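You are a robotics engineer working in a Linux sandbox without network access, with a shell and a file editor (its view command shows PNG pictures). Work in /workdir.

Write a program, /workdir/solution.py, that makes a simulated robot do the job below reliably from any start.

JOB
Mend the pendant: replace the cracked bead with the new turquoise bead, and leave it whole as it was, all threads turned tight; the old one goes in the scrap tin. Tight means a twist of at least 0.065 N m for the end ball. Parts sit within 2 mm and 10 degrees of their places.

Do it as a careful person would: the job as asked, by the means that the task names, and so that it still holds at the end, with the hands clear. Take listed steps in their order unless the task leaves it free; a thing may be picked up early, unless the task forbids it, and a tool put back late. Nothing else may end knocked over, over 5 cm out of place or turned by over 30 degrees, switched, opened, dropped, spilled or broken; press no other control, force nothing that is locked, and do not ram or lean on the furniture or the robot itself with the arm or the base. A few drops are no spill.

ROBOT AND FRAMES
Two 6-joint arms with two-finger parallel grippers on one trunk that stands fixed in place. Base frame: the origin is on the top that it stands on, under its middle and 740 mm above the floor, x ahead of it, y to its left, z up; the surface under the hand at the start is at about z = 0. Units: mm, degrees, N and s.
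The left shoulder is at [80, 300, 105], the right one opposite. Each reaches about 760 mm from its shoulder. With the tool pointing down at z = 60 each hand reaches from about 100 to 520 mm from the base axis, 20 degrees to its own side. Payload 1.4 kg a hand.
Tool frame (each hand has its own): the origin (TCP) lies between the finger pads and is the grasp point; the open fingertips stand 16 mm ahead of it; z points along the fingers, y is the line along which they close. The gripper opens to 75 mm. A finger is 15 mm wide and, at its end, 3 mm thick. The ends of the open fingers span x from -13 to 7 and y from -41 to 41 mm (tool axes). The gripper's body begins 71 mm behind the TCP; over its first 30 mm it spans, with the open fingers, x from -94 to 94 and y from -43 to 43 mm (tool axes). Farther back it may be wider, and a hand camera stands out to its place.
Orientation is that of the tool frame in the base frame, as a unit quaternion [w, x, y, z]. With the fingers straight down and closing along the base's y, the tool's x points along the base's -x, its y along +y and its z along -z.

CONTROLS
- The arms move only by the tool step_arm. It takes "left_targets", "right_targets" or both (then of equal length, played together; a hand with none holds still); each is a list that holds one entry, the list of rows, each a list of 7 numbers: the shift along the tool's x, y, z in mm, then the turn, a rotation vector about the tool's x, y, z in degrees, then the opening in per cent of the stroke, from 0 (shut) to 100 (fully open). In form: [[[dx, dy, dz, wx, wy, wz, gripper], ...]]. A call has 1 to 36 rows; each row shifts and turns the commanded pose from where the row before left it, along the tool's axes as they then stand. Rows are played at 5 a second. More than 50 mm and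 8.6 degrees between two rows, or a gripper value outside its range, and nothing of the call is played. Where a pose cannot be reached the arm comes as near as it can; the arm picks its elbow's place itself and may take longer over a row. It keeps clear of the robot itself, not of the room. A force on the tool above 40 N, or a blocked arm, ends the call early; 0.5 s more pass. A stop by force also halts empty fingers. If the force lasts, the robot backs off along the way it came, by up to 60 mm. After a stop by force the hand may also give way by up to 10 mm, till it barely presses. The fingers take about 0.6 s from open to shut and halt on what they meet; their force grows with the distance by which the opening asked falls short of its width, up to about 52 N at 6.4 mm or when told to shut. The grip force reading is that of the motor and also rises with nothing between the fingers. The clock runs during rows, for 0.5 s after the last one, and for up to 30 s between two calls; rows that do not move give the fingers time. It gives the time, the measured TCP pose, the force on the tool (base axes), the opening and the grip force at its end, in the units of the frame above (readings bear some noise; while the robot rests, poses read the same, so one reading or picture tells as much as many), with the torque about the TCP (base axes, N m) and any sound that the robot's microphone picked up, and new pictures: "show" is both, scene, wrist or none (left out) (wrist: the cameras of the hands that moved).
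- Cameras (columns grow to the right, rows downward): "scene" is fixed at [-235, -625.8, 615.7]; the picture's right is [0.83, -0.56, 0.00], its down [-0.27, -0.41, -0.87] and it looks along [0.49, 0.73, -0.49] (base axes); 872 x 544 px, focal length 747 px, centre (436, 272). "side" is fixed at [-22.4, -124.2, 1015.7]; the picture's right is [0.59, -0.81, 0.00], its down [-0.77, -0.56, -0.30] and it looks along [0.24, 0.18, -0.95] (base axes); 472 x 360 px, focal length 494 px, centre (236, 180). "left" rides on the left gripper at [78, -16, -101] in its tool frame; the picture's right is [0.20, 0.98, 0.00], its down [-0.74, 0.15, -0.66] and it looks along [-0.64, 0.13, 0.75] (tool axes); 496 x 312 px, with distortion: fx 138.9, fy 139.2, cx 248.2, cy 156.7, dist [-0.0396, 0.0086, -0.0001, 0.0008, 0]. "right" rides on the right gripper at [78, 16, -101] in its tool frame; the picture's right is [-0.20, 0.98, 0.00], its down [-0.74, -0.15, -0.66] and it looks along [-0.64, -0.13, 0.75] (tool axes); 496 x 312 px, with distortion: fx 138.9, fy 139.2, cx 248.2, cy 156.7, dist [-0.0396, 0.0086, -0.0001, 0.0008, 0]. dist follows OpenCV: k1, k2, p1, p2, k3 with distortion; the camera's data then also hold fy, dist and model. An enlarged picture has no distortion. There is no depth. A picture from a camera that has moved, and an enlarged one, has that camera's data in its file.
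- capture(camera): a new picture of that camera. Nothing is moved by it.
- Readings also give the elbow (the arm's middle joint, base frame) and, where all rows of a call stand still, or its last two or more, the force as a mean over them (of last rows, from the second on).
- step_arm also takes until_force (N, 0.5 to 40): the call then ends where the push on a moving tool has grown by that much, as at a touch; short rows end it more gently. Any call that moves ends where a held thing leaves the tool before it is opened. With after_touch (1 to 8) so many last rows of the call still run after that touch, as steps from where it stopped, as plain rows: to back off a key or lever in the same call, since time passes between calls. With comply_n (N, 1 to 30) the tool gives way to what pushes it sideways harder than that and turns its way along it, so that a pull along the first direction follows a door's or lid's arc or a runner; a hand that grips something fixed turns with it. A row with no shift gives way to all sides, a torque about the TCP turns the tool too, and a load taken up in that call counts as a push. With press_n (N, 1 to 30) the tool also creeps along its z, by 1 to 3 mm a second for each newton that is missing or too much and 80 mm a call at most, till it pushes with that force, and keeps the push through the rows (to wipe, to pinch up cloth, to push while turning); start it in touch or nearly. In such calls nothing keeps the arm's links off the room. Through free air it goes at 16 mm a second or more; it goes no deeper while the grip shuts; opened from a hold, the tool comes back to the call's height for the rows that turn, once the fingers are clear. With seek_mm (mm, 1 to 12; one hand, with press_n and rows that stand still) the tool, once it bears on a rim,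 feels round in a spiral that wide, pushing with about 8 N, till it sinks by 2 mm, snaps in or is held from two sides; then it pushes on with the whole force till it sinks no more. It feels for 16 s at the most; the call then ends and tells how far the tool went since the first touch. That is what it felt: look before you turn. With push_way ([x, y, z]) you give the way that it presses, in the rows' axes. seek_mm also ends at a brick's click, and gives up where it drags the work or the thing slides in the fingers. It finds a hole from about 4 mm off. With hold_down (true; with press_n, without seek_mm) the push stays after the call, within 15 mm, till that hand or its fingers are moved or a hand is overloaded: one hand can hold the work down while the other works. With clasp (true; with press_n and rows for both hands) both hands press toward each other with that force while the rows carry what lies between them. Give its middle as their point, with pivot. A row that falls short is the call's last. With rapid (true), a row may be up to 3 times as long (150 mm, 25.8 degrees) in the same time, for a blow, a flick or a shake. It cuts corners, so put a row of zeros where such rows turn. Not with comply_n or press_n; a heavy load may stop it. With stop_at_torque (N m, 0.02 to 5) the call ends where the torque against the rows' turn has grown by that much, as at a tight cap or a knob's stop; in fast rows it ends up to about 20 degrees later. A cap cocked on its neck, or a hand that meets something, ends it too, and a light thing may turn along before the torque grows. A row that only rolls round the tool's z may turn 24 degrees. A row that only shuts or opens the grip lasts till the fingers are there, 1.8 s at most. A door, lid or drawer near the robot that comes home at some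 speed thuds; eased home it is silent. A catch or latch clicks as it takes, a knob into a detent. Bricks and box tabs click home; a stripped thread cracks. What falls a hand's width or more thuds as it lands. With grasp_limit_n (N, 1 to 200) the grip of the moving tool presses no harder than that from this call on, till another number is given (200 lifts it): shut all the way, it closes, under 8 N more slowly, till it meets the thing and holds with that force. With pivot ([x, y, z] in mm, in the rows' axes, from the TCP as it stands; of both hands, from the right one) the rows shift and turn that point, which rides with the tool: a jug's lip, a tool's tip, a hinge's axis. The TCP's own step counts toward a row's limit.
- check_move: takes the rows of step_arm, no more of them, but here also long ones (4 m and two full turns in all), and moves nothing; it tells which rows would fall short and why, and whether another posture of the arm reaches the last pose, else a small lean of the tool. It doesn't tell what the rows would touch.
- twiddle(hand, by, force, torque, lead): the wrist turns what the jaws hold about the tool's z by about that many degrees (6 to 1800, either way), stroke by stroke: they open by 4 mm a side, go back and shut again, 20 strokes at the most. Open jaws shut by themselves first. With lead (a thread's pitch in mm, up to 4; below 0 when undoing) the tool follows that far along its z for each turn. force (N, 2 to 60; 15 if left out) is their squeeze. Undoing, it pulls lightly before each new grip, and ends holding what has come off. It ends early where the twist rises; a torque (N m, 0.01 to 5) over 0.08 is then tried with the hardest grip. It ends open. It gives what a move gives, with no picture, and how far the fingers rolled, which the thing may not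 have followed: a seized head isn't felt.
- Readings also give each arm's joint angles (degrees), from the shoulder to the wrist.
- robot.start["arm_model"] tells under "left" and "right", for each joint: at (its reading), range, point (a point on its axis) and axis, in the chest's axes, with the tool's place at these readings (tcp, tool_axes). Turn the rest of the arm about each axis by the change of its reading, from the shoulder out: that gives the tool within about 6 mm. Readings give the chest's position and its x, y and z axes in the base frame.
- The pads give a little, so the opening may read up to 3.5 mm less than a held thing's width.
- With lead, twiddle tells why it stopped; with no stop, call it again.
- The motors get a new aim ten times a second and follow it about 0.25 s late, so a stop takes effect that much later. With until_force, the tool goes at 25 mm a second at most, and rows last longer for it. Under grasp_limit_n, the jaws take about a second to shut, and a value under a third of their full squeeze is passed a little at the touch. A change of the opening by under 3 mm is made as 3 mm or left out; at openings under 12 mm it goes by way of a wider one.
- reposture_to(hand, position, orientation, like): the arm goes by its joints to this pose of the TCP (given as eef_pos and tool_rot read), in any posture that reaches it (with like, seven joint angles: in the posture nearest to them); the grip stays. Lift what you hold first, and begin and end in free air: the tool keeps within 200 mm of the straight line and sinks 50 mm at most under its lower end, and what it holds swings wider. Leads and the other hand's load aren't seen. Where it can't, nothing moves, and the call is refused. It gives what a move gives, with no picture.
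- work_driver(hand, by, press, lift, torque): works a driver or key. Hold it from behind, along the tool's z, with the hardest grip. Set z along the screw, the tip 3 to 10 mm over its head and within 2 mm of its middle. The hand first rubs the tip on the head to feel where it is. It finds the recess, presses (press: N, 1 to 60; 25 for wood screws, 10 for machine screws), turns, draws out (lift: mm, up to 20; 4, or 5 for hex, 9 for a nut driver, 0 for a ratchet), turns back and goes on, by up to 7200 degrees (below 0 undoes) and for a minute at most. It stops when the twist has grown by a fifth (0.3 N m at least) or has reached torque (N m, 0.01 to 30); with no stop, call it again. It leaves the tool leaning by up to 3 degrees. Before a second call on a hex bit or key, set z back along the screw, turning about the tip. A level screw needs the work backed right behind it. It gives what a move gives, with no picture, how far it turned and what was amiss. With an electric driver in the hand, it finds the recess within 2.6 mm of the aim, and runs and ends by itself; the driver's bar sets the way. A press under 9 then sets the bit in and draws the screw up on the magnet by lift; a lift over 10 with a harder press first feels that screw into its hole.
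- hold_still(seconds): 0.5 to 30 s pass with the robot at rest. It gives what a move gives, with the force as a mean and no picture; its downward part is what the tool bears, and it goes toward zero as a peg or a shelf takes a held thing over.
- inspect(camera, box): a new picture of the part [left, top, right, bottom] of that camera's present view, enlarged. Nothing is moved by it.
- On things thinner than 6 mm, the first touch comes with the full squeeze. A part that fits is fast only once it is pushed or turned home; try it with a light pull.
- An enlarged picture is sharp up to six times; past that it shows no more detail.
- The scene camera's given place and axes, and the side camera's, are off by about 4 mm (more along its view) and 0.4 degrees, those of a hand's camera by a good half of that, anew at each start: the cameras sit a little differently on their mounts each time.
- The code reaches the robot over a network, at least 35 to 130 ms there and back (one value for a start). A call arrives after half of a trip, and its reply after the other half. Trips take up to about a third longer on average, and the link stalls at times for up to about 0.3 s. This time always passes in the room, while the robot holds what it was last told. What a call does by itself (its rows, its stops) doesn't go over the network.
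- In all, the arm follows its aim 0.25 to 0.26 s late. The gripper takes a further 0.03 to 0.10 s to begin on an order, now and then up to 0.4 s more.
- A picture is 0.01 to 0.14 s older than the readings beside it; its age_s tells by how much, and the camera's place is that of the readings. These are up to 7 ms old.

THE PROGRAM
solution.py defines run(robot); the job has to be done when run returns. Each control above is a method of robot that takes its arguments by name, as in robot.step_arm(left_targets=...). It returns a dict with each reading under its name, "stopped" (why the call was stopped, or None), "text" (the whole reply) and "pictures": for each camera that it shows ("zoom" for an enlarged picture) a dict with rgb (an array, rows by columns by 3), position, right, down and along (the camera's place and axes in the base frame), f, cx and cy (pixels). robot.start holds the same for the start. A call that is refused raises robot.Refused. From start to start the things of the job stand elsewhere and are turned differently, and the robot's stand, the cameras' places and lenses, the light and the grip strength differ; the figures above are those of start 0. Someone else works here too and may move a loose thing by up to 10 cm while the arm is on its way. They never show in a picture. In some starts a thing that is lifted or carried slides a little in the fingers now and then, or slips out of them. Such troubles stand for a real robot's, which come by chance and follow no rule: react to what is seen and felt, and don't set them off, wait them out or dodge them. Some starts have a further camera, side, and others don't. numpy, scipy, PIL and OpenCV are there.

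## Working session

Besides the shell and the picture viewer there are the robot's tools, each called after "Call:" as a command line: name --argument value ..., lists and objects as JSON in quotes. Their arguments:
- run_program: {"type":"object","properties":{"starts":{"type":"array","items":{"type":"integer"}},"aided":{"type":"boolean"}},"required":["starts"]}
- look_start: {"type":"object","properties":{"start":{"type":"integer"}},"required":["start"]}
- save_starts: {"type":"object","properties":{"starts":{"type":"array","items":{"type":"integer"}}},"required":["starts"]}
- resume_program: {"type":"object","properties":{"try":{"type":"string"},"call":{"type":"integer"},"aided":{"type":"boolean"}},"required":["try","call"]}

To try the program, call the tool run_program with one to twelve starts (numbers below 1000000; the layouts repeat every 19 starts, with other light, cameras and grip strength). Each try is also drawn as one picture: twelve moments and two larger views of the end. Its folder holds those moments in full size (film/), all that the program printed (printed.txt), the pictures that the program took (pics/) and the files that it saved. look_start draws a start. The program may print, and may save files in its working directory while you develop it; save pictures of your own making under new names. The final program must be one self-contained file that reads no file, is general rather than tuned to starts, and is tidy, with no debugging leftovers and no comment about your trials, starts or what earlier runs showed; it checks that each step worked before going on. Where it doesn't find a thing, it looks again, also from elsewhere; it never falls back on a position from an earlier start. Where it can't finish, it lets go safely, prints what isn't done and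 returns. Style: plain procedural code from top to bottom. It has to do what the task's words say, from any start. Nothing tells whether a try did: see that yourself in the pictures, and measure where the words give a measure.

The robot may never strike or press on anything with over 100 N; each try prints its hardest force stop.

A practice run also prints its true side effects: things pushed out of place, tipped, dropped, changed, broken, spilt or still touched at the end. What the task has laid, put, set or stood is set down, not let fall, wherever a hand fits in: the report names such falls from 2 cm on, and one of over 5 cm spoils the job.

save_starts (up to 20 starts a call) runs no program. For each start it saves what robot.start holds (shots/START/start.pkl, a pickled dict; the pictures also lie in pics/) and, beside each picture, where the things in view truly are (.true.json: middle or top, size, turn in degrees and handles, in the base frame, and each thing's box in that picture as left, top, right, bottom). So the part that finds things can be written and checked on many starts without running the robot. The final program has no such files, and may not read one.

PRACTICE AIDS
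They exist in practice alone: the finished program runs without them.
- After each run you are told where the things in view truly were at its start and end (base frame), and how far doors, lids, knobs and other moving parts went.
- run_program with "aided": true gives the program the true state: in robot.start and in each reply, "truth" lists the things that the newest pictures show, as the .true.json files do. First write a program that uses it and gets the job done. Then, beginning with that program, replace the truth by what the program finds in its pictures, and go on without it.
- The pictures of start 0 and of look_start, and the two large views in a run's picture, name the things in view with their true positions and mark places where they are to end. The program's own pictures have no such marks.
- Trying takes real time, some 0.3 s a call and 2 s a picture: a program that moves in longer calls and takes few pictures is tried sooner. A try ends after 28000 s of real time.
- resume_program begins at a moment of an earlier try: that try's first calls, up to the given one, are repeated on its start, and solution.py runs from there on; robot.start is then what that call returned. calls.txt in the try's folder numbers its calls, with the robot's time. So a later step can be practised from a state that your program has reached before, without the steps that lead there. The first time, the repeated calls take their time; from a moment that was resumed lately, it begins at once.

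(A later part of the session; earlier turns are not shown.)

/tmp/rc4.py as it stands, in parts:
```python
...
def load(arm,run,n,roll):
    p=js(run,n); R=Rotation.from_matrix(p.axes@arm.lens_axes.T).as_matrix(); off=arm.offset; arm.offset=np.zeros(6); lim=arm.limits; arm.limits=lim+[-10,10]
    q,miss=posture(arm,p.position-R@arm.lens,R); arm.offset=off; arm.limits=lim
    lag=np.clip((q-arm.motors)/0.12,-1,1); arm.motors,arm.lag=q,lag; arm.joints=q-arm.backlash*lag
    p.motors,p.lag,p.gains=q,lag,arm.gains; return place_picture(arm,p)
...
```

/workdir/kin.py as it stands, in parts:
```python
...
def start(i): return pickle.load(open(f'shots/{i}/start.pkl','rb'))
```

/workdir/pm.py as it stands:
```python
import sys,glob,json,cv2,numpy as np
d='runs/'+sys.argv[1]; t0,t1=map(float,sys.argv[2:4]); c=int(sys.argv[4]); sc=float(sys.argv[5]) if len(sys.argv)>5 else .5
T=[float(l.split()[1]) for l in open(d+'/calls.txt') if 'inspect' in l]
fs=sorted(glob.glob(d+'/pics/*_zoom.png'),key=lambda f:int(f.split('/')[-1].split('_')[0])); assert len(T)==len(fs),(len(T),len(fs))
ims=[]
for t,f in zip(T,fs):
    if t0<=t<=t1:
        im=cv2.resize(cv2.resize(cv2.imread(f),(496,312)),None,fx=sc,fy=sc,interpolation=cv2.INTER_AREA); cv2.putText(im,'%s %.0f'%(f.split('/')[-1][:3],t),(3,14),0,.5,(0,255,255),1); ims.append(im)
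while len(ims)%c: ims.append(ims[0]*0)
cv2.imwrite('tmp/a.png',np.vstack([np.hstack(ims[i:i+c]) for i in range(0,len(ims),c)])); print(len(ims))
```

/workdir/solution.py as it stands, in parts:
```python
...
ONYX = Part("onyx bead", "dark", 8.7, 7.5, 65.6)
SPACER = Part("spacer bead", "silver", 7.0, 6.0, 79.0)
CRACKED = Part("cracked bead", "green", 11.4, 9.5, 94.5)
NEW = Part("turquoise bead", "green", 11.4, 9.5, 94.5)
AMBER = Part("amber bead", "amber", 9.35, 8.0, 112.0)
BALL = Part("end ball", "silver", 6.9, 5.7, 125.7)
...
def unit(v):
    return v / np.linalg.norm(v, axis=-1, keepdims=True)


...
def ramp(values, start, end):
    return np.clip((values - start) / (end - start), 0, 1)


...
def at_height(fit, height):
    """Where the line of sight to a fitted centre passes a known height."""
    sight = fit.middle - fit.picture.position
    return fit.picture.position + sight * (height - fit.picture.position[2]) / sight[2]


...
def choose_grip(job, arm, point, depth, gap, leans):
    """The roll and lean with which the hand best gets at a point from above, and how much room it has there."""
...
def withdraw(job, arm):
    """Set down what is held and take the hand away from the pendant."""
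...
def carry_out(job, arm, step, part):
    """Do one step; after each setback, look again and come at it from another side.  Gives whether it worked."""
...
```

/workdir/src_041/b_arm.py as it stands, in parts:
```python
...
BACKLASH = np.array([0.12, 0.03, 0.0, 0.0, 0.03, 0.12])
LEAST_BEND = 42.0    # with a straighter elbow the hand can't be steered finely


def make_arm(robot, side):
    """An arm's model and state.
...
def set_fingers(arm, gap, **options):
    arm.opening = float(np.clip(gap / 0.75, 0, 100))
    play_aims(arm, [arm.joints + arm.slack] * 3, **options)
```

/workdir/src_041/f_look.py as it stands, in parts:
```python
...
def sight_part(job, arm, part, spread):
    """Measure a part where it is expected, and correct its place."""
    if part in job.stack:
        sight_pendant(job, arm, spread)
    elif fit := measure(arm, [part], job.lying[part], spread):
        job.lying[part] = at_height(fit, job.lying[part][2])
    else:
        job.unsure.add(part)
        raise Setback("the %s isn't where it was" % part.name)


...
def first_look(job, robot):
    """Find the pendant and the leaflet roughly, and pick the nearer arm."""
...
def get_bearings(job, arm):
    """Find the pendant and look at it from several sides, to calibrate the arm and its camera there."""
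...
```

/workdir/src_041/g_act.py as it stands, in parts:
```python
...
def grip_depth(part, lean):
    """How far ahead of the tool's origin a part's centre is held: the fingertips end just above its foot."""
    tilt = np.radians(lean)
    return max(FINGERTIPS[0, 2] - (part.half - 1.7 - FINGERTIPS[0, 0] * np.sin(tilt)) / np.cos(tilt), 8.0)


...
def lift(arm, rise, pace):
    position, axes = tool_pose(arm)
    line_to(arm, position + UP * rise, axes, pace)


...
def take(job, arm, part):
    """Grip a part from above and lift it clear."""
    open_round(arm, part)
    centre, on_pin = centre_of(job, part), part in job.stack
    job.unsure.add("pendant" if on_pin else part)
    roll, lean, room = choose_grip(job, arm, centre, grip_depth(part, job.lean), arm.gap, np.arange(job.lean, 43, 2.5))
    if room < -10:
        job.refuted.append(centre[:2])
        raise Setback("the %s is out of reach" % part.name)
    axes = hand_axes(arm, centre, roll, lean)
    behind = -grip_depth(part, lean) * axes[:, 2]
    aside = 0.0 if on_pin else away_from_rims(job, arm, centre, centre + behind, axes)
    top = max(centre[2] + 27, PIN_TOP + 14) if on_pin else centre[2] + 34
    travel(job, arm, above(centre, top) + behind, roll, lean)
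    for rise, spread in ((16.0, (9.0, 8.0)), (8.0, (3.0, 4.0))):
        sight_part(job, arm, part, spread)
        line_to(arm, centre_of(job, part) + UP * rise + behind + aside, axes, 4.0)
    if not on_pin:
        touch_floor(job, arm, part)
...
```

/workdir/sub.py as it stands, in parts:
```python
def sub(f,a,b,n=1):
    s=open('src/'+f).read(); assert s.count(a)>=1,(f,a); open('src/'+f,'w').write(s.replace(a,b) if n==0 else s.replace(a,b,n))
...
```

```bash
cd /workdir && grep -n -B14 -A14 '874.6' runs/041_start1/moves.txt | grep -v '      q' | cut -c1-260; python pm.py 041_start23 466 506 3 1.0
```

```text
1379-867.6 turn_until_tight<tighten_ball<screw_on 2 p [263.3  100.29 141.28] aim-p [-3.89 -1.77 -0.96] slack [ 0.22 -0.3   0.45 -0.14 -1.11 -0.34] j6 -44 F[1.7, -0.4, 0.9] Tz0.0 gap12.5 g33.0 
1381-868.6 turn_until_tight<tighten_ball<screw_on 2 p [263.57 100.35 141.22] aim-p [-3.71 -2.08 -1.02] slack [ 0.45 -0.17  0.35 -0.07 -0.75 -0.41] j6 -50 F[2.2, -0.3, 1.8] Tz0.03 gap12.5 g32.8 
1383-869.5 turn_until_tight<tighten_ball<screw_on 2 p [263.72 100.17 141.35] aim-p [-3.36 -2.12 -1.25] slack [ 0.4  -0.08  0.29 -0.06 -0.75 -0.48] j6 -56 F[2.3, -0.1, 1.9] Tz-0.01 gap12.5 g32.9 
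1385-870.5 turn_until_tight<tighten_ball<screw_on 2 p [263.94 100.36 141.37] aim-p [-3.36 -2.11 -1.27] slack [ 0.31 -0.    0.18  0.04 -0.88 -0.4 ] j6 -62 F[0.5, 0.6, 0.3] Tz0.04 gap12.5 g33.0 
1387-871.6 turn_until_tight<tighten_ball<screw_on 2 p [264.18 100.18 141.53] aim-p [-3.29 -1.68 -1.42] slack [ 0.35 -0.13  0.36 -0.1  -0.7  -0.3 ] j6 -68 F[1.9, -0.9, 0.4] Tz0.02 gap12.5 g32.6 
1389-872.5 turn_until_tight<tighten_ball<screw_on 2 p [264.46 100.15 141.59] aim-p [-3.19 -1.38 -1.42] slack [ 0.43 -0.11  0.38 -0.01 -0.49 -0.56] j6 -75 F[1.0, -1.2, 2.1] Tz-0.01 gap12.5 g33.5 
1391-873.5 turn_until_tight<tighten_ball<screw_on 2 p [264.72  99.96 141.67] aim-p [-3.18 -0.99 -1.48] slack [ 0.34 -0.26  0.53 -0.12 -0.54 -0.56] j6 -81 F[0.9, 0.4, 2.2] Tz0.05 gap12.5 g33.1 
1393:874.6 turn_until_tight<tighten_ball<screw_on 2 p [264.01  99.93 147.26] aim-p [-2.42 -0.94 -7.13] slack [ 0.16 -0.01  0.01 -0.02  0.   -0.13] j6 -87 F[-0.2, -0.3, 1.6] Tz0.02 gap0.0 g10.3 ['stopped in row 2 (left hand): the held thing left the tool; the c
1395:## 874.6 0.0 [264.01  99.93 147.26] end b(260, 102, 127)y45t0
1396-875.5 relax<recover 1 p [264.6  100.06 147.62] aim-p [-1.06 -0.81 -0.32] slack [ 0.16 -0.01  0.05  0.   -0.19 -0.11] j6 -87 F[0.1, 0.3, 0.4] Tz0.03 gap0.0 g9.9 
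1398-876.6 set_fingers<recover 2 p [264.66  99.82 147.82] aim-p [-1.12 -0.58 -0.53] slack [ 0.15 -0.03  0.11 -0.01 -0.18 -0.11] j6 -87 F[0.8, 0.4, 0.1] Tz-0.02 gap37.0 g0.0 
1400-878.0 line_to<lift<recover 4 p [264.39  99.83 160.66] aim-p [-0.03 -1.72  0.65] slack [ 0.13  0.43 -0.63  0.37 -0.14 -0.11] j6 -87 F[-1.4, 0.5, -0.4] Tz-0.03 gap37.0 g0.0 
1402-879.2 set_fingers<open_round<reach_round_ball<tighten_ball 2 p [264.32  99.64 160.71] aim-p [ 0.04 -1.52  0.59] slack [ 0.06  0.42 -0.61  0.36 -0.2  -0.11] j6 -87 F[0.7, 0.0, -0.2] Tz0.02 gap28.0 g0.1 
1404-887.2 travel<reach_round_ball<tighten_ball 36 p [262.41  97.44 161.28] aim-p [0.75 2.26 0.24] slack [-0.47 -0.35  0.35 -0.1  -0.02  0.11] j6 34 F[1.6, -1.3, 1.3] Tz0.0 gap28.0 g0.1 
1406-892.4 travel<reach_round_ball<tighten_ball 23 p [262.78  97.42 154.98] aim-p [ 0.32  2.2  -1.38] slack [-0.25 -0.69  0.99 -0.66  0.25  0.46] j6 88 F[0.6, -0.5, 0.8] Tz0.03 gap28.0 g0.1 
1408-   fit 61 m0.96 ony:67:0.95 spa:25:0.00 tur:77:0.87 amb:75:0.97 
1409-   fit 62 m0.96 ony:67:0.95 spa:25:0.00 tur:77:0.87 amb:78:0.97 
9
```

View /workdir/tmp/a.png

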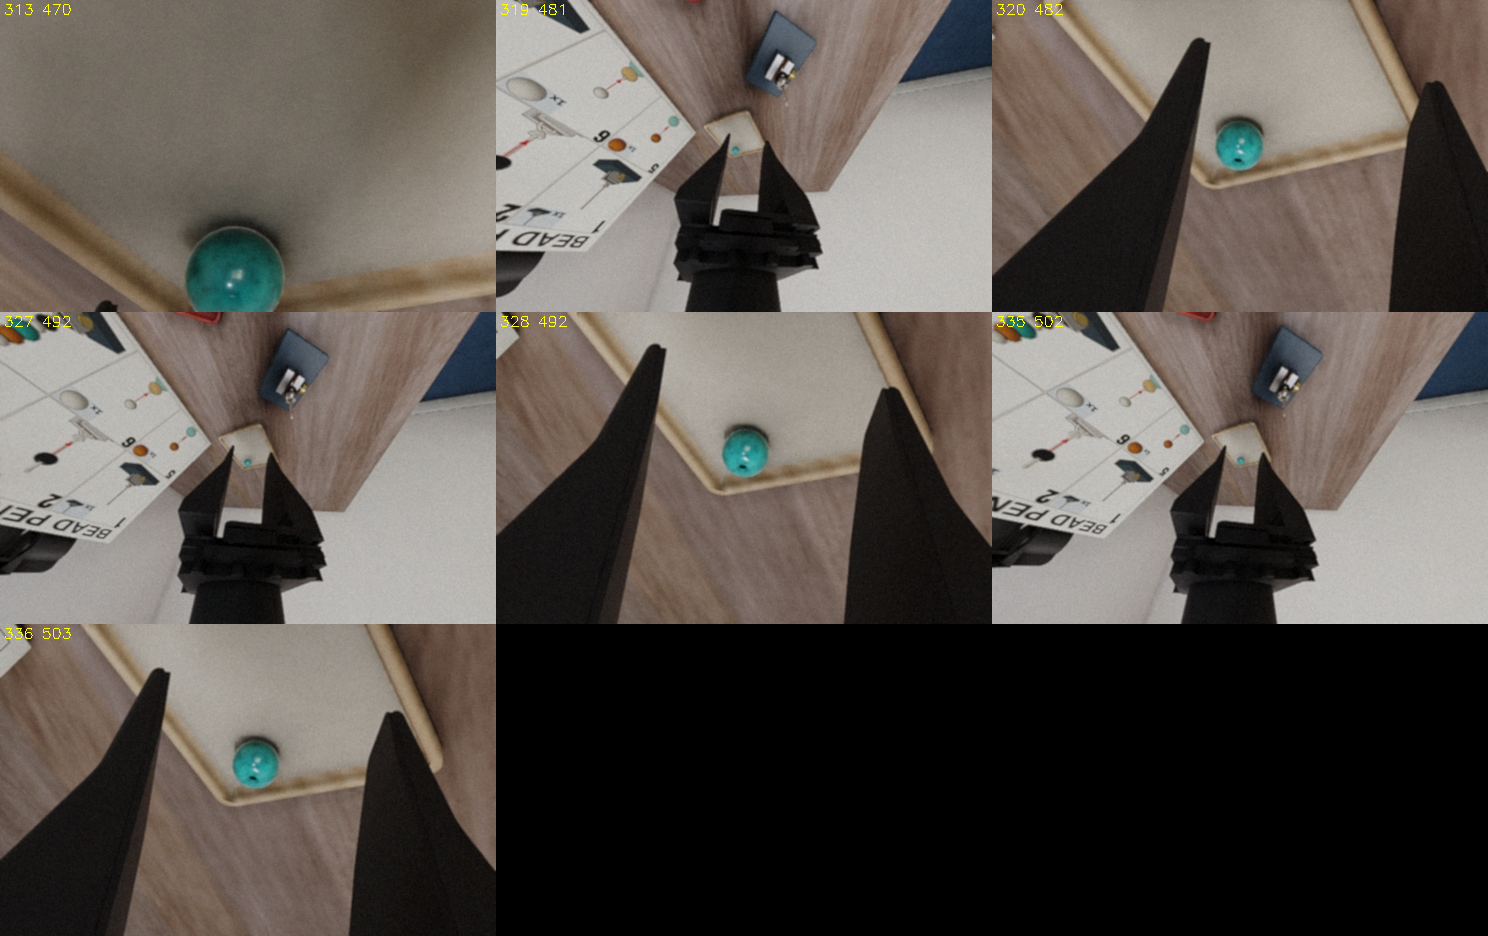

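```bash
cd /workdir && cat > /tmp/e3.py <<'E'
from sub import *
sub('g_act.py','''    roll, lean, room = choose_grip(job, arm, centre, grip_depth(part, job.lean), arm.gap, np.arange(job.lean, 43, 2.5))
    if room < -10:
''','''    roll, lean, room = choose_grip(job, arm, centre, grip_depth(part, job.lean), arm.gap, np.arange(job.lean, 43, 2.5))
    if room < -10:
        arm.limits[2, 0] = STRETCHED_BEND
        roll, lean, room = choose_grip(job, arm, centre, grip_depth(part, 40), arm.gap, np.arange(35, 46, 2.5))
    if room < -10:
''')
sub('b_arm.py','''LEAST_BEND = 42.0    # with a straighter elbow the hand can't be steered finely
''','''LEAST_BEND = 42.0    # with a straighter elbow the hand can't be steered finely
STRETCHED_BEND = 18.0    # for a part that is out of reach otherwise
''')
sub('f_look.py','''    """Measure a part where it is expected, and correct its place."""''','''    """Measure a part where it is expected, and correct its place.

    Its distance follows from its height; where the line of sight is flat, more from its size.
    """''')
sub('f_look.py','''        job.lying[part] = at_height(fit, job.lying[part][2])
''','''        centre = at_height(fit, job.lying[part][2])
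        flatness = ramp(unit(fit.picture.position - fit.middle)[2], 0.4, 0.15)
        job.lying[part] = centre + 0.7 * flatness * (fit.middle - centre)
''')
E
PYTHONPATH=. python /tmp/e3.py && sh final.sh && grep -n STRETCHED solution.py; awk '$2>466 && $2<474' runs/041_start23/calls.txt; ls shots | tr '\n' ' '
cat > dbg5.py <<'E'
def run(robot):
    st = pickle.load(open('/workdir/shots/23/start.pkl','rb'))
    for k in ('arm_model','pictures'): robot.start[k] = st[k]
    job = SimpleNamespace(
        arms={side: make_arm(robot, side) for side in ("left", "right")}, stack=[ONYX, SPACER, CRACKED, AMBER, BALL],
        lying={}, unsure={"pendant"}, refuted=[], leaflet=None, tray=None, tin=None, clamp=None, calibrated=False,
        ball_loose=True, lean=0.0, roll=0.0, twist=0.0)
    arm = first_look(job, robot)
    job.stack = [ONYX, SPACER]
    arm.opening = arm.gap / .75
    lift(arm, 60, 5.0); set_fingers(arm, 75)
    get_bearings(job, arm)
    job.lying[NEW] = np.array([625., 20., 15.5]); job.lying[AMBER] = np.array([322., 152., 8.]); job.lying[BALL] = np.array([349., 208., 5.7])
    job.unsure |= {AMBER, BALL}
    print(carry_out(job, arm, thread_on, NEW))
    withdraw(job, arm)
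E
sh build.sh dbg.py dbg5.py
```

```text
93:STRETCHED_BEND = 18.0    # for a part that is out of reach otherwise
1134:        arm.limits[2, 0] = STRETCHED_BEND
274 470.1 s step_arm
275 470.2 s inspect
276 470.4 s capture
277 471.2 s step_arm
278 472.2 s step_arm
0 1 10 11 12 13 14 15 16 17 18 2 3 4 5 6 7 8 9 
```

Call:
save_starts --starts '[23]'

```text
shots/23: start.pkl, pics/000_scene.true.json, pics/000_right.true.json, pics/000_left.true.json, pics/000_side.true.json
```

Call:
resume_program --try "041_start23" --call 278 --aided true

```text
start 23: the program ran to its end; ended at 800 s after 225 calls; force stops 0; side effects: none; picture: runs/043_start23/film.png
truly, at the start (base frame, mm): pendant clamp middle [435.0, 160.0, 63.0], turned 141.0 degrees; onyx bead middle [435.0, 160.0, 66.0], turned 141.0 degrees; spacer bead middle [435.0, 160.0, 79.0], turned 141.0 degrees; turquoise bead middle [582.0, 50.0, 16.0], turned -84.0 degrees; amber bead middle [435.0, 160.0, 112.0], turned 141.0 degrees; end ball middle [435.0, 160.0, 126.0], turned 141.0 degrees; cracked bead middle [435.0, 160.0, 94.0], turned 141.0 degrees; scrap tin top [292.0, 59.0, 4.0], turned 152.0 degrees; leaflet middle [345.0, -162.0, 133.0], turned -177.0 degrees; scrap tin middle [292.0, 59.0, 9.0], turned 152.0 degrees; bead tray middle [587.0, 48.0, 7.0], turned -171.0 degrees
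truly, at the end (base frame, mm): pendant clamp middle [434.0, 160.0, 63.0], turned 141.0 degrees; onyx bead middle [434.0, 160.0, 66.0], turned 142.0 degrees; spacer bead middle [434.0, 160.0, 79.0], turned 143.0 degrees; turquoise bead middle [616.0, 88.0, 16.0], turned -88.0 degrees; amber bead middle [324.0, 158.0, 8.0], turned 106.0 degrees; end ball middle [351.0, 214.0, 6.0], turned 109.0 degrees; cracked bead middle [293.0, 60.0, 14.0], turned 139.0 degrees; scrap tin top [292.0, 59.0, 4.0], turned 152.0 degrees; leaflet middle [345.0, -162.0, 133.0], turned -177.0 degrees; scrap tin middle [292.0, 59.0, 9.0], turned 152.0 degrees; bead tray middle [582.0, 31.0, 7.0], turned -159.0 degrees
Setback: the turquoise bead isn't where it was
558.4 36.8 [626.97  12.27  75.68] turqu(628, 30, 16)y-89t0
Setback: the turquoise bead isn't where it was
578.4 36.8 [625.2    9.75  67.93] turqu(628, 30, 16)y-89t0
settled 9 [-1.09  1.28 -2.67] vain [4.59 3.39 4.72]
hold fit False
Setback: stopped in row 18 (left hand): the held thing left the tool; the commanded pose is now the measured one
639.9 0.0 [525.31 106.51 175.36] turqu(636, 80, 16)y-161t180
Setback: the fingers missed the turquoise bead
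685.3 36.6 [615.08  66.83  36.84] turqu(640, 75, 16)y-158t180
settled 6 [-0.82  1.04  2.19] vain [ -3.05  -3.22 -13.74]
Setback: stopped in row 1 (left hand): the held thing left the tool; the commanded pose is now the measured one
737.2 0.0 [617.84  67.61  30.59] turqu(606, 92, 16)y-79t180
Setback: the fingers missed the turquoise bead
787.3 37.0 [584.21  73.71  29.28] turqu(616, 88, 16)y-88t180
False
```

```bash
cd /workdir && grep -v -E '^      q|feel sent|check_move|## search' runs/043_start23/moves.txt | awk '/## survey/{f=1} f' | cut -c1-200 | head -120; python pm.py 043_start23 556 640 4 0.75
```

```text
## survey [334.5  -78.12 181.75] [581.25  31.25  10.  ] [284.  53.  60.] [627.5   8.5   0. ]
546.6 travel<view_over<find_part 11 p [427.8  118.11 172.61] aim-p [-0.01 -1.99 -4.21] slack [ 0.22  0.72 -0.18  0.1   0.05  0.46] j6 1 F[0.2, 0.7, 0.2] Tz-0.03 gap74.6 g0.0 
## tray [582.5   31.25  11.25] 0.56
   fit 6 m1.00 tur:102:1.00 
## part turquoise bead [627.38   5.88   0.  ] 0.75 [629.7    6.84   9.76]
549.5 set_fingers<open_round<take<take_upright 2 p [429.2  117.03 170.24] aim-p [-1.41 -0.92 -1.85] slack [0.22 0.13 0.23 0.09 0.09 0.18] j6 1 F[0.2, -0.6, 0.0] Tz0.01 gap36.8 g0.0 
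558.4 travel<take<take_upright 24 p [626.97  12.27  75.68] aim-p [ -6.85   3.99 -23.11] slack [-0.12  2.28 -0.99  2.38 -0.27 -0.31] j6 -12 F[0.6, 0.2, -0.1] Tz0.03 gap36.8 g0.0 
   fit 7 m0.30 tur:83:0.00 
## 558.4 36.8 [626.97  12.27  75.68] turqu(628, 30, 16)y-89t0
559.5 relax<recover 1 p [623.79  14.16  65.73] aim-p [ 3.29 -1.07  8.21] slack [-0.11 -1.71  2.32 -2.13 -0.34 -0.27] j6 -12 F[-0.9, 0.4, 0.5] Tz-0.01 gap36.8 g0.1 
560.5 set_fingers<recover 2 p [623.89  13.92  66.25] aim-p [ 3.2  -0.84  7.69] slack [-0.11 -1.71  2.41 -2.13 -0.28 -0.27] j6 -12 F[0.2, -0.5, 0.3] Tz-0.01 gap36.8 g0.0 
565.4 line_to<lift<recover 21 p [625.92  13.3  177.05] aim-p [-2.16  1.77 -9.25] slack [-0.11  0.92 -0.68  1.44 -0.13  0.25] j6 -11 F[0.3, 0.3, 0.2] Tz0.0 gap36.8 g0.1 
570.3 travel<view_over<find_part 20 p [492.28  78.74 176.19] aim-p [ 0.28 -0.46  0.71] slack [-0.08  2.71 -5.53  3.02 -0.31  0.04] j6 9 F[1.5, -0.3, 1.5] Tz0.01 gap36.8 g0.1 
## tray [586.57  27.52   6.25] 0.55
   fit 8 m0.96 tur:113:1.00 
## part turquoise bead [628.95  10.52   0.  ] 0.77 [631.69   9.21  12.57]
572.1 set_fingers<open_round<take<take_upright 2 p [491.65  79.03 173.93] aim-p [ 0.91 -0.75  2.97] slack [-0.08  2.7  -6.02  3.07 -0.29  0.04] j6 9 F[0.3, -0.7, 0.6] Tz0.03 gap36.8 g0.0 
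578.4 travel<take<take_upright 20 p [625.2    9.75  67.93] aim-p [ -5.13  -0.01 -19.59] slack [ 0.16 -0.29  3.99 -1.29 -0.15  0.39] j6 14 F[-1.2, 1.3, 0.4] Tz-0.04 gap36.8 g0.1 
   fit 9 m0.37 tur:86:0.00 
## 578.4 36.8 [625.2    9.75  67.93] turqu(628, 30, 16)y-89t0
579.8 relax<recover 1 p [626.37   8.34  73.96] aim-p [-1.95 -0.97 -4.27] slack [ 0.12 -0.26  1.21 -0.31 -0.08  0.27] j6 14 F[0.6, -0.4, 0.5] Tz0.03 gap36.8 g0.0 
580.8 set_fingers<recover 2 p [626.26   8.38  70.75] aim-p [-1.84 -1.01 -1.06] slack [ 0.12 -0.2   0.46  0.1  -0.07  0.27] j6 14 F[-0.9, 0.2, -1.2] Tz0.01 gap36.8 g0.1 
585.4 line_to<lift<recover 20 p [624.91   9.28 161.13] aim-p [-0.24 -2.77  6.61] slack [ 0.12 -3.2   5.56 -3.46 -0.54 -0.52] j6 13 F[0.3, -0.1, 0.0] Tz0.01 gap36.8 g0.0 
590.0 travel<view_over<find_part 19 p [496.53  78.33 191.64] aim-p [-6.28  0.96 -7.27] slack [0.25 0.35 0.64 1.35 0.11 0.35] j6 10 F[0.1, 0.3, 0.1] Tz0.01 gap36.8 g0.0 
## tray [583.43  29.11   8.75] 0.65
   fit 10 m1.00 tur:120:1.00 
## part turquoise bead [625.93   8.24   0.  ] 0.79 [629.49   8.07   8.64]
591.9 set_fingers<open_round<take<take_upright 2 p [496.45  78.25 191.6 ] aim-p [-6.19  1.04 -7.23] slack [0.24 0.35 0.64 1.35 0.11 0.34] j6 10 F[-0.3, 0.0, -0.4] Tz-0.01 gap36.8 g0.1 
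599.1 travel<take<take_upright 20 p [613.29  16.58  59.29] aim-p [  4.1   -0.48 -10.85] slack [-0.17  5.22 -8.17  3.59 -0.21 -0.23] j6 1 F[-0.5, 0.1, 0.6] Tz0.01 gap36.8 g0.2 
   fit 11 m0.85 tur:82:1.00 
601.1 line_to<take<take_upright 6 p [613.35  18.79  35.9 ] aim-p [2.45 2.13 9.2 ] slack [-0.28 -1.3   0.94 -0.76 -0.05 -0.18] j6 1 F[3.5, -1.7, 0.2] Tz0.03 gap36.8 g0.2 
   fit 12 m0.99 tur:73:0.98 
602.7 line_to<take<take_upright 4 p [621.11  15.94  34.61] aim-p [ 0.14  3.18 -8.46] slack [-0.27  1.38 -1.26  0.93 -0.05 -0.19] j6 1 F[-2.2, -0.4, 0.1] Tz0.01 gap36.8 g0.1 
603.8 feel<touch_floor<take 2 p [621.3   15.93  35.09] aim-p [ 0.29  3.02 -7.79] slack [-0.26  0.84 -0.24  0.21 -0.05 -0.19] j6 1 F[1.6, -0.3, 0.7] Tz-0.01 gap36.8 g0.1 
604.8 feel<touch_floor<take<take_upright 2 p [620.93  16.03  32.78] aim-p [ 0.48  3.01 -6.98] slack [-0.26  0.28  0.79 -0.52 -0.03 -0.19] j6 1 F[1.7, -0.8, -0.2] Tz0.02 gap36.8 g0.0 
605.8 feel<touch_floor<take<take_upright 2 p [620.84  16.14  29.2 ] aim-p [ 0.4   2.99 -4.9 ] slack [-0.26  0.31  0.28 -0.09 -0.04 -0.19] j6 1 F[2.2, -1.1, 0.9] Tz-0.01 gap36.8 g0.0 
606.8 feel<touch_floor<take<take_upright 2 p [620.76  16.16  25.81] aim-p [ 0.3   3.05 -3.01] slack [-0.26  0.46 -0.45  0.51 -0.04 -0.19] j6 1 F[1.4, -1.2, 2.9] Tz0.03 gap36.8 g0.1 
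607.8 feel<touch_floor<take<take_upright 2 p [620.52  16.42  24.48] aim-p [ 0.36  2.88 -3.17] slack [-0.25  0.6  -0.7   0.64 -0.04 -0.19] j6 1 F[-3.8, 0.5, 0.6] Tz0.0 gap36.8 g0.3 
608.8 feel<touch_floor<take<take_upright 2 p [621.03  16.19  26.28] aim-p [-0.34  3.21 -6.46] slack [-0.24  0.18  0.82 -0.3  -0.02 -0.19] j6 1 F[-0.6, -0.8, -0.3] Tz0.04 gap36.8 g0.1 
609.8 feel<touch_floor<take<take_upright 2 p [621.    16.26  26.  ] aim-p [-0.5   3.24 -7.68] slack [-0.24 -0.64  2.78 -1.62 -0.03 -0.19] j6 1 F[-3.1, 1.2, -0.4] Tz0.03 gap36.8 g0.0 
610.8 feel<touch_floor<take<take_upright 2 p [621.64  16.07  25.98] aim-p [-1.33  3.52 -9.15] slack [-0.2  -0.68  3.08 -1.62  0.06 -0.18] j6 1 F[1.3, -0.1, 2.5] Tz0.02 gap36.8 g0.0 
611.8 feel<touch_floor<take<take_upright 2 p [621.67  16.24  25.06] aim-p [-1.56  3.44 -9.73] slack [-0.2  -0.53  2.89 -1.48  0.   -0.18] j6 1 F[0.6, -0.4, 3.1] Tz0.0 gap36.8 g0.1 
612.8 feel<touch_floor<take<take_upright 2 p [621.68  16.26  24.2 ] aim-p [ -1.76   3.53 -10.36] slack [-0.2  -0.28  2.47 -1.17 -0.   -0.18] j6 1 F[0.9, 0.5, 3.9] Tz-0.05 gap36.8 g0.1 
613.8 feel<touch_floor<take<take_upright 2 p [621.66  16.36  25.59] aim-p [ -1.95   3.52 -13.24] slack [-0.2  -0.34  3.19 -1.71 -0.02 -0.14] j6 1 F[-1.5, 0.4, 0.2] Tz0.02 gap36.8 g0.0 
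614.8 feel<touch_floor<take<take_upright 2 p [621.97  16.15  24.95] aim-p [ -2.47   3.84 -14.09] slack [-0.2  -0.2   3.01 -1.46 -0.   -0.14] j6 1 F[0.4, -0.6, 4.7] Tz-0.02 gap36.8 g0.1 
615.8 feel<touch_floor<take<take_upright 2 p [622.15  16.07  25.34] aim-p [ -2.85   4.03 -15.97] slack [-0.2  -0.06  3.07 -1.46 -0.01 -0.14] j6 1 F[-0.6, 0.9, 4.7] Tz-0.04 gap36.8 g0.0 
616.8 feel<touch_floor<take<take_upright 2 p [621.49  15.95  23.38] aim-p [ -2.41   4.25 -15.51] slack [-0.2   0.28  2.3  -1.04  0.13 -0.14] j6 1 F[-3.3, 1.8, 2.2] Tz-0.04 gap36.8 g0.0 
617.8 feel<touch_floor<take<take_upright 2 p [621.61  15.89  23.78] aim-p [ -2.74   4.42 -17.4 ] slack [-0.2   0.42  2.38 -1.06  0.13 -0.14] j6 1 F[-2.4, 0.7, 1.4] Tz-0.05 gap36.8 g0.1 
619.0 feel<touch_floor<take<take_upright 2 p [622.22  15.78  24.75] aim-p [ -3.57   4.64 -19.86] slack [-0.2  -0.85  5.49 -2.92  0.07 -0.14] j6 1 F[-0.2, 0.5, 4.3] Tz-0.02 gap36.8 g0.5 
619.8 relax<touch_floor<take<take_upright 1 p [622.82  15.51  30.05] aim-p [ 0.79  2.16 -3.53] slack [-0.18 -0.65  2.07 -1.32  0.06 -0.14] j6 1 F[-0.8, 0.6, -0.3] Tz0.0 gap36.8 g0.1 
## floor 14.35 6.58
621.3 line_to<lift<touch_floor 4 p [623.25  15.44  29.41] aim-p [0.58 2.11 9.24] slack [-0.18 -3.32  4.88 -2.16  0.02 -0.14] j6 1 F[-0.2, 0.2, 0.2] Tz-0.03 gap36.8 g0.0 
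   fit 13 m0.49 tur:72:0.70 
623.1 line_to<take<take_upright 5 p [612.61  16.55  27.05] aim-p [-1.72 -2.78  8.93] slack [ 0.34 -1.43  1.09 -0.43  0.33  0.69] j6 1 F[3.7, -1.1, 0.9] Tz-0.04 gap36.8 g0.1 
   fit 14 m0.97 tur:72:0.76 
624.0 settle_at<take<take_upright 1 p [610.33  17.34  25.27] aim-p [-2.07 -1.65  9.5 ] slack [ 0.19 -1.24  0.45  0.31 -0.04  0.28] j6 1 F[0.7, 0.6, -0.4] Tz-0.02 gap36.8 g0.0 
624.9 settle_at<take<take_upright 1 p [607.75  18.63  28.45] aim-p [-0.81 -1.6   5.39] slack [ 0.09 -0.66  0.23  0.02 -0.2   0.28] j6 1 F[2.9, -0.1, 0.6] Tz0.01 gap36.8 g0.1 
625.6 settle_at<take<take_upright 1 p [604.81  19.41  29.19] aim-p [ 3.38 -2.34  5.32] slack [-0.01 -0.61  0.58 -1.39 -0.15  0.27] j6 1 F[-2.4, 1.6, -1.1] Tz-0.04 gap36.8 g0.2 
626.5 settle_at<take<take_upright 1 p [608.9   17.23  32.86] aim-p [0.35 0.73 0.97] slack [-0.15 -0.28  0.38 -0.24 -0.28 -0.08] j6 1 F[-2.2, 0.5, -0.5] Tz0.01 gap36.8 g0.0 
627.3 settle_at<take<take_upright 1 p [609.31  16.96  32.74] aim-p [ 0.19  2.37 -2.34] slack [-0.26 -0.05  0.52 -0.21 -0.26 -0.25] j6 1 F[-0.6, -0.2, 0.1] Tz-0.02 gap36.8 g0.0 
628.1 settle_at<take<take_upright 1 p [610.02  17.3   31.09] aim-p [-0.24  3.43 -3.09] slack [-0.33  0.11  0.24  0.21 -0.31 -0.44] j6 1 F[0.6, -0.8, 0.8] Tz0.0 gap36.8 g0.0 
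628.9 settle_at<take<take_upright 1 p [608.87  18.44  25.79] aim-p [-0.12  3.65  0.24] slack [-0.35  0.07 -0.4   0.81 -0.36 -0.6 ] j6 1 F[3.1, -1.0, 0.9] Tz-0.01 gap36.8 g0.3 
629.7 settle_at<take<take_upright 1 p [607.84  19.07  25.27] aim-p [2.61 2.1  4.69] slack [-0.36 -0.32 -0.2  -0.07 -0.41 -0.54] j6 1 F[-1.0, 0.6, -0.3] Tz0.01 gap36.8 g0.0 
630.6 settle_at<take<take_upright 1 p [609.44  18.62  30.33] aim-p [2.02 1.91 3.47] slack [-0.35 -0.62  0.67 -0.64 -0.47 -0.24] j6 1 F[2.9, -2.3, 0.2] Tz-0.01 gap36.8 g0.0 
631.4 relax<settle_at<take<take_upright 1 p [607.89  19.96  26.42] aim-p [2.88 0.18 7.21] slack [-0.19 -0.17 -0.95  0.27 -0.24 -0.17] j6 1 F[2.5, -0.8, 0.3] Tz-0.01 gap36.8 g0.0 
## settled 9 [-1.09  1.28 -2.67] vain [4.59 3.39 4.72]
## take turquoise bead 0.0 39.0 6.76 [614.66  15.77  21.22]
633.0 set_fingers<close_on<take<take_upright 2 p [609.07  19.36  31.52] aim-p [1.71 0.79 2.11] slack [-0.19  0.02 -0.36  0.02 -0.24 -0.16] j6 1 F[-0.6, 0.2, -0.1] Tz-0.02 gap20.5 g23.2 
## hold fit False
635.1 line_to<lift<take 7 p [607.53  20.7   60.84] aim-p [ 1.68  0.24 -5.03] slack [-0.1   1.53 -1.98  0.71 -0.06 -0.15] j6 1 F[-1.5, 1.5, -0.2] Tz-0.01 gap20.5 g23.2 
639.9 travel<hover_over<lay_on_table 36 p [525.31 106.51 175.36] aim-p [-150.04  154.65  -95.93] slack [-0.13 -0.08  0.    0.02 -0.02 -0.13] j6 -14 F[2.4, -0.4, 0.5] Tz-0.02 gap0.0 g12.5 ['heard: thud
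## 639.9 0.0 [525.31 106.51 175.36] turqu(636, 80, 16)y-161t180
640.8 relax<recover 1 p [525.3  106.51 175.24] aim-p [0.32 1.11 0.72] slack [-0.13 -0.08 -0.02  0.03 -0.01 -0.13] j6 -14 F[0.4, 0.0, -0.5] Tz0.02 gap0.0 g12.4 
641.8 set_fingers<recover 2 p [525.3  106.5  175.27] aim-p [0.31 1.11 0.7 ] slack [-0.13 -0.08 -0.02  0.03 -0.01 -0.13] j6 -14 F[-0.4, 0.0, 0.3] Tz0.0 gap0.0 g12.9 
643.0 set_fingers<recover 2 p [525.28 106.5  175.23] aim-p [0.33 1.11 0.74] slack [-0.13 -0.08 -0.02  0.03 -0.01 -0.13] j6 -14 F[-1.0, 0.3, 0.2] Tz0.04 gap37.0 g0.0 
644.0 line_to<lift<recover 2 p [524.59 106.78 174.94] aim-p [1.23 0.76 2.46] slack [-0.13  0.11 -0.63  0.28 -0.02 -0.13] j6 -14 F[-0.5, -0.1, -0.2] Tz0.0 gap37.0 g0.2 
647.5 travel<view_over<find_part 14 p [456.33 133.98 172.56] aim-p [-0.32  0.47 -7.16] slack [-0.02  0.46  0.94 -0.3   0.14  0.37] j6 1 F[-0.1, 0.1, 0.0] Tz-0.06 gap37.0 g0.1 
## tray [579.3   31.04  11.25] 0.6
   fit 15 m0.88 tur:111:1.00 
## part turquoise bead [636.8   62.66   0.  ] 0.77 [636.94  61.86  11.36]
649.3 set_fingers<open_round<take<take_upright 2 p [456.25 133.77 172.4 ] aim-p [-0.24  0.67 -7.  ] slack [-0.05  0.44  0.93 -0.3   0.14  0.29] j6 1 F[0.4, -0.1, 0.2] Tz-0.02 gap37.0 g0.1 
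657.4 travel<take<take_upright 22 p [627.05  64.08  55.95] aim-p [-0.57 -1.89 -3.2 ] slack [ 0.22  1.26 -1.91  0.95  0.2   0.31] j6 8 F[1.1, -0.9, 0.2] Tz0.01 gap37.0 g0.0 
   fit 16 m1.00 tur:84:1.00 
659.4 line_to<take<take_upright 6 p [623.38  67.74  35.25] aim-p [2.8  1.59 9.83] slack [-0.36 -1.22  0.64 -0.71 -0.51 -0.22] j6 8 F[2.0, -1.1, -0.5] Tz0.0 gap37.0 g0.1 
   fit 17 m0.80 tur:76:0.85 
660.5 line_to<take<take_upright 2 p [623.25  67.51  32.4 ] aim-p [1.68 2.11 4.86] slack [-0.31 -1.    1.12 -0.9  -0.38 -0.54] j6 8 F[1.3, 0.2, 0.2] Tz0.0 gap37.0 g0.0 
661.5 feel<touch_floor<take 2 p [622.76  67.94  29.51] aim-p [1.11 2.04 0.37] slack [-0.22  0.34 -0.78  0.52 -0.09 -0.25] j6 8 F[-1.4, -0.5, -1.2] Tz0.0 gap37.0 g0.0 
662.5 feel<touch_floor<take<take_upright 2 p [623.48  67.74  28.99] aim-p [ 0.22  2.31 -0.61] slack [-0.21  0.48 -0.97  0.89 -0.07 -0.25] j6 8 F[0.7, -1.4, 0.6] Tz0.03 gap37.0 g0.1 
663.5 feel<touch_floor<take<take_upright 2 p [623.31  68.11  31.98] aim-p [ 0.2   2.02 -5.1 ] slack [-0.21  0.73 -0.49  0.35 -0.16 -0.25] j6 8 F[-3.5, 0.8, 0.1] Tz0.02 gap37.0 g0.1 
664.6 feel<touch_floor<take<take_upright 2 p [623.43  67.82  32.3 ] aim-p [-0.1   2.38 -6.92] slack [-0.21  0.89 -0.47  0.38 -0.08 -0.24] j6 8 F[-2.3, 0.8, -0.8] Tz0.03 gap37.0 g0.1 
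665.6 feel<touch_floor<take<take_upright 2 p [624.74  67.32  33.02] aim-p [-1.61  2.96 -9.13] slack [-0.21  1.04 -0.47  0.74 -0.09 -0.23] j6 8 F[1.9, -1.1, -0.6] Tz-0.01 gap37.0 g0.0 
666.6 feel<touch_floor<take<take_upright 2 p [623.84  67.69  29.31] aim-p [-0.89  2.67 -6.92] slack [-0.21  1.18 -1.17  1.13 -0.09 -0.23] j6 8 F[1.2, -0.4, 1.2] Tz0.02 gap37.0 g0.1 
667.8 feel<touch_floor<take<take_upright 2 p [623.88  67.82  31.63] aim-p [ -1.12   2.63 -10.74] slack [-0.21  1.19 -0.38  0.45 -0.13 -0.23] j6 8 F[0.8, -0.9, 0.2] Tz0.01 gap37.0 g0.1 
668.8 feel<touch_floor<take<take_upright 2 p [624.42  67.63  27.98] aim-p [-1.86  2.9  -8.58] slack [-0.21  1.35 -1.26  1.41 -0.15 -0.23] j6 8 F[1.6, -1.6, 2.1] Tz0.02 gap37.0 g0.1 
669.8 feel<touch_floor<take<take_upright 2 p [624.39  67.64  27.92] aim-p [ -2.04   2.98 -10.02] slack [-0.21  1.49 -1.27  1.41 -0.15 -0.23] j6 8 F[1.4, -0.5, 1.7] Tz0.03 gap37.0 g0.2 
670.8 feel<touch_floor<take<take_upright 2 p [624.36  67.73  27.82] aim-p [ -2.21   2.97 -11.42] slack [-0.21  1.64 -1.28  1.4  -0.17 -0.23] j6 8 F[-0.7, 0.7, 0.0] Tz-0.01 gap37.0 g0.1 
671.9 feel<touch_floor<take<take_upright 2 p [624.33  67.68  29.07] aim-p [ -2.4    3.11 -14.16] slack [-0.21  1.38 -0.15  0.5  -0.15 -0.23] j6 8 F[1.0, -1.5, 0.4] Tz-0.04 gap37.0 g0.0 
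672.9 feel<touch_floor<take<take_upright 2 p [624.2   67.58  28.68] aim-p [ -2.48   3.3  -15.26] slack [-0.21  1.5  -0.16  0.5  -0.1  -0.21] j6 7 F[-1.2, 1.2, 0.9] Tz0.0 gap37.0 g0.0 
673.9 relax<touch_floor<take<take_upright 1 p [625.73  67.13  31.13] aim-p [-1.15  2.38 -5.64] slack [-0.19  0.63 -0.31  0.58 -0.16 -0.21] j6 8 F[2.3, -1.1, 1.0] Tz0.0 gap37.0 g0.0 
## floor 15.33 6.21
675.3 line_to<lift<touch_floor 4 p [625.08  67.23  35.39] aim-p [ 0.7   1.77 -2.89] slack [-0.19  1.12 -1.74  1.19 -0.11 -0.21] j6 8 F[-1.7, 0.2, 0.4] Tz-0.01 gap37.0 g0.0 
   fit 18 m0.59 tur:75:0.68 
676.7 line_to<take<take_upright 3 p [620.52  65.98  34.79] aim-p [-0.77 -2.08  2.5 ] slack [ 0.26 -1.29  2.23 -1.69  0.33  0.53] j6 8 F[2.4, -0.7, -0.3] Tz0.0 gap37.0 g0.0 
   fit 19 m0.84 tur:76:0.84 
677.6 settle_at<take<take_upright 1 p [612.47  66.37  30.03] aim-p [ 0.43 -0.75  6.6 ] slack [ 0.04 -0.19 -0.99  0.82  0.03  0.3 ] j6 8 F[0.6, 0.4, -0.1] Tz-0.01 gap37.0 g0.0 
678.5 settle_at<take<take_upright 1 p [612.54  66.02  30.82] aim-p [0.87 1.1  3.87] slack [-0.11 -0.27 -0.24  0.23  0.15  0.25] j6 8 F[1.4, -0.3, 1.2] Tz0.0 gap37.0 g0.1 
679.2 settle_at<take<take_upright 1 p [612.04  66.46  31.8 ] aim-p [1.93 2.46 3.18] slack [-0.24  0.04 -0.7   0.44  0.23  0.16] j6 8 F[2.1, -1.9, 0.9] Tz0.0 gap37.0 g0.1 
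680.1 settle_at<take<take_upright 1 p [612.31  67.17  31.7 ] aim-p [2.18 3.33 0.64] slack [-0.3   0.1  -0.26  0.03  0.31  0.09] j6 8 F[2.0, 0.0, -0.3] Tz-0.02 gap37.0 g0.1 
680.9 settle_at<take<take_upright 1 p [613.45  67.46  31.43] aim-p [1.82 3.69 0.33] slack [-0.36  0.31 -0.7   0.5   0.13  0.03] j6 8 F[1.5, -1.0, 0.1] Tz-0.01 gap37.0 g0.0 
681.7 relax<settle_at<take<take_upright 1 p [612.84  67.77  29.39] aim-p [1.24 1.9  0.42] slack [-0.18  0.3  -0.68  0.45  0.12  0.03] j6 8 F[-2.6, 1.6, -0.1] Tz-0.02 gap37.0 g0.0 
## settled 5 [-0.24 -0.05 -1.72] vain [ 2.21  3.76 -0.09]
## take turquoise bead -7.5 36.5 -2.0 [618.82  66.29  23.1 ]
684.1 set_fingers<close_on<take<take_upright 2 p [615.04  66.85  36.81] aim-p [-0.95  2.82 -7.  ] slack [-0.18  0.47  0.35  0.02  0.09 -0.01] j6 8 F[1.2, -0.8, 0.3] Tz0.0 gap0.6 g0.1 
685.3 set_fingers<open_round<close_on<take 2 p [615.08  66.83  36.84] aim-p [-1.    2.85 -7.03] slack [-0.18  0.47  0.36  0.03  0.09 -0.04] j6 8 F[0.8, -0.6, 0.5] Tz0.02 gap36.6 g0.0 
## 685.3 36.6 [615.08  66.83  36.84] turqu(640, 75, 16)y-158t180
686.2 relax<recover 1 p [614.53  67.3   34.47] aim-p [ 0.3   1.55 -1.17] slack [-0.14  0.49 -0.82  0.71  0.02 -0.02] j6 8 F[-0.4, 0.1, -0.3] Tz0.01 gap36.6 g0.1 
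687.2 set_fingers<recover 2 p [614.7   67.25  34.74] aim-p [ 0.13  1.59 -1.44] slack [-0.14  0.52 -0.84  0.77  0.01 -0.02] j6 8 F[1.6, -0.2, -0.4] Tz-0.02 gap36.6 g0.1 
693.2 line_to<lift<recover 27 p [613.82  67.58 174.06] aim-p [ 1.86  1.11 -2.47] slack [-0.13 -2.7   6.16 -3.5   0.05 -0.39] j6 8 F[0.6, -0.1, -1.3] Tz0.01 gap36.6 g0.2 
697.7 travel<view_over<find_part 18 p [507.37 111.06 173.28] aim-p [-0.59 -0.33  1.96] slack [ 0.03  1.14 -2.76  1.58 -0.09  0.07] j6 12 F[1.2, -1.2, -0.4] Tz-0.01 gap36.6 g0.2 
## tray [583.82  30.04  11.25] 0.59Traceback (most recent call last):
  File "/workdir/pm.py", line 4, in <module>
    fs=sorted(glob.glob(d+'/pics/*_zoom.png'),key=lambda f:int(f.split('/')[-1].split('_')[0])); assert len(T)==len(fs),(len(T),len(fs))
                                                                                                        ^^^^^^^^^^^^^^^
AssertionError: (95, 49)
```

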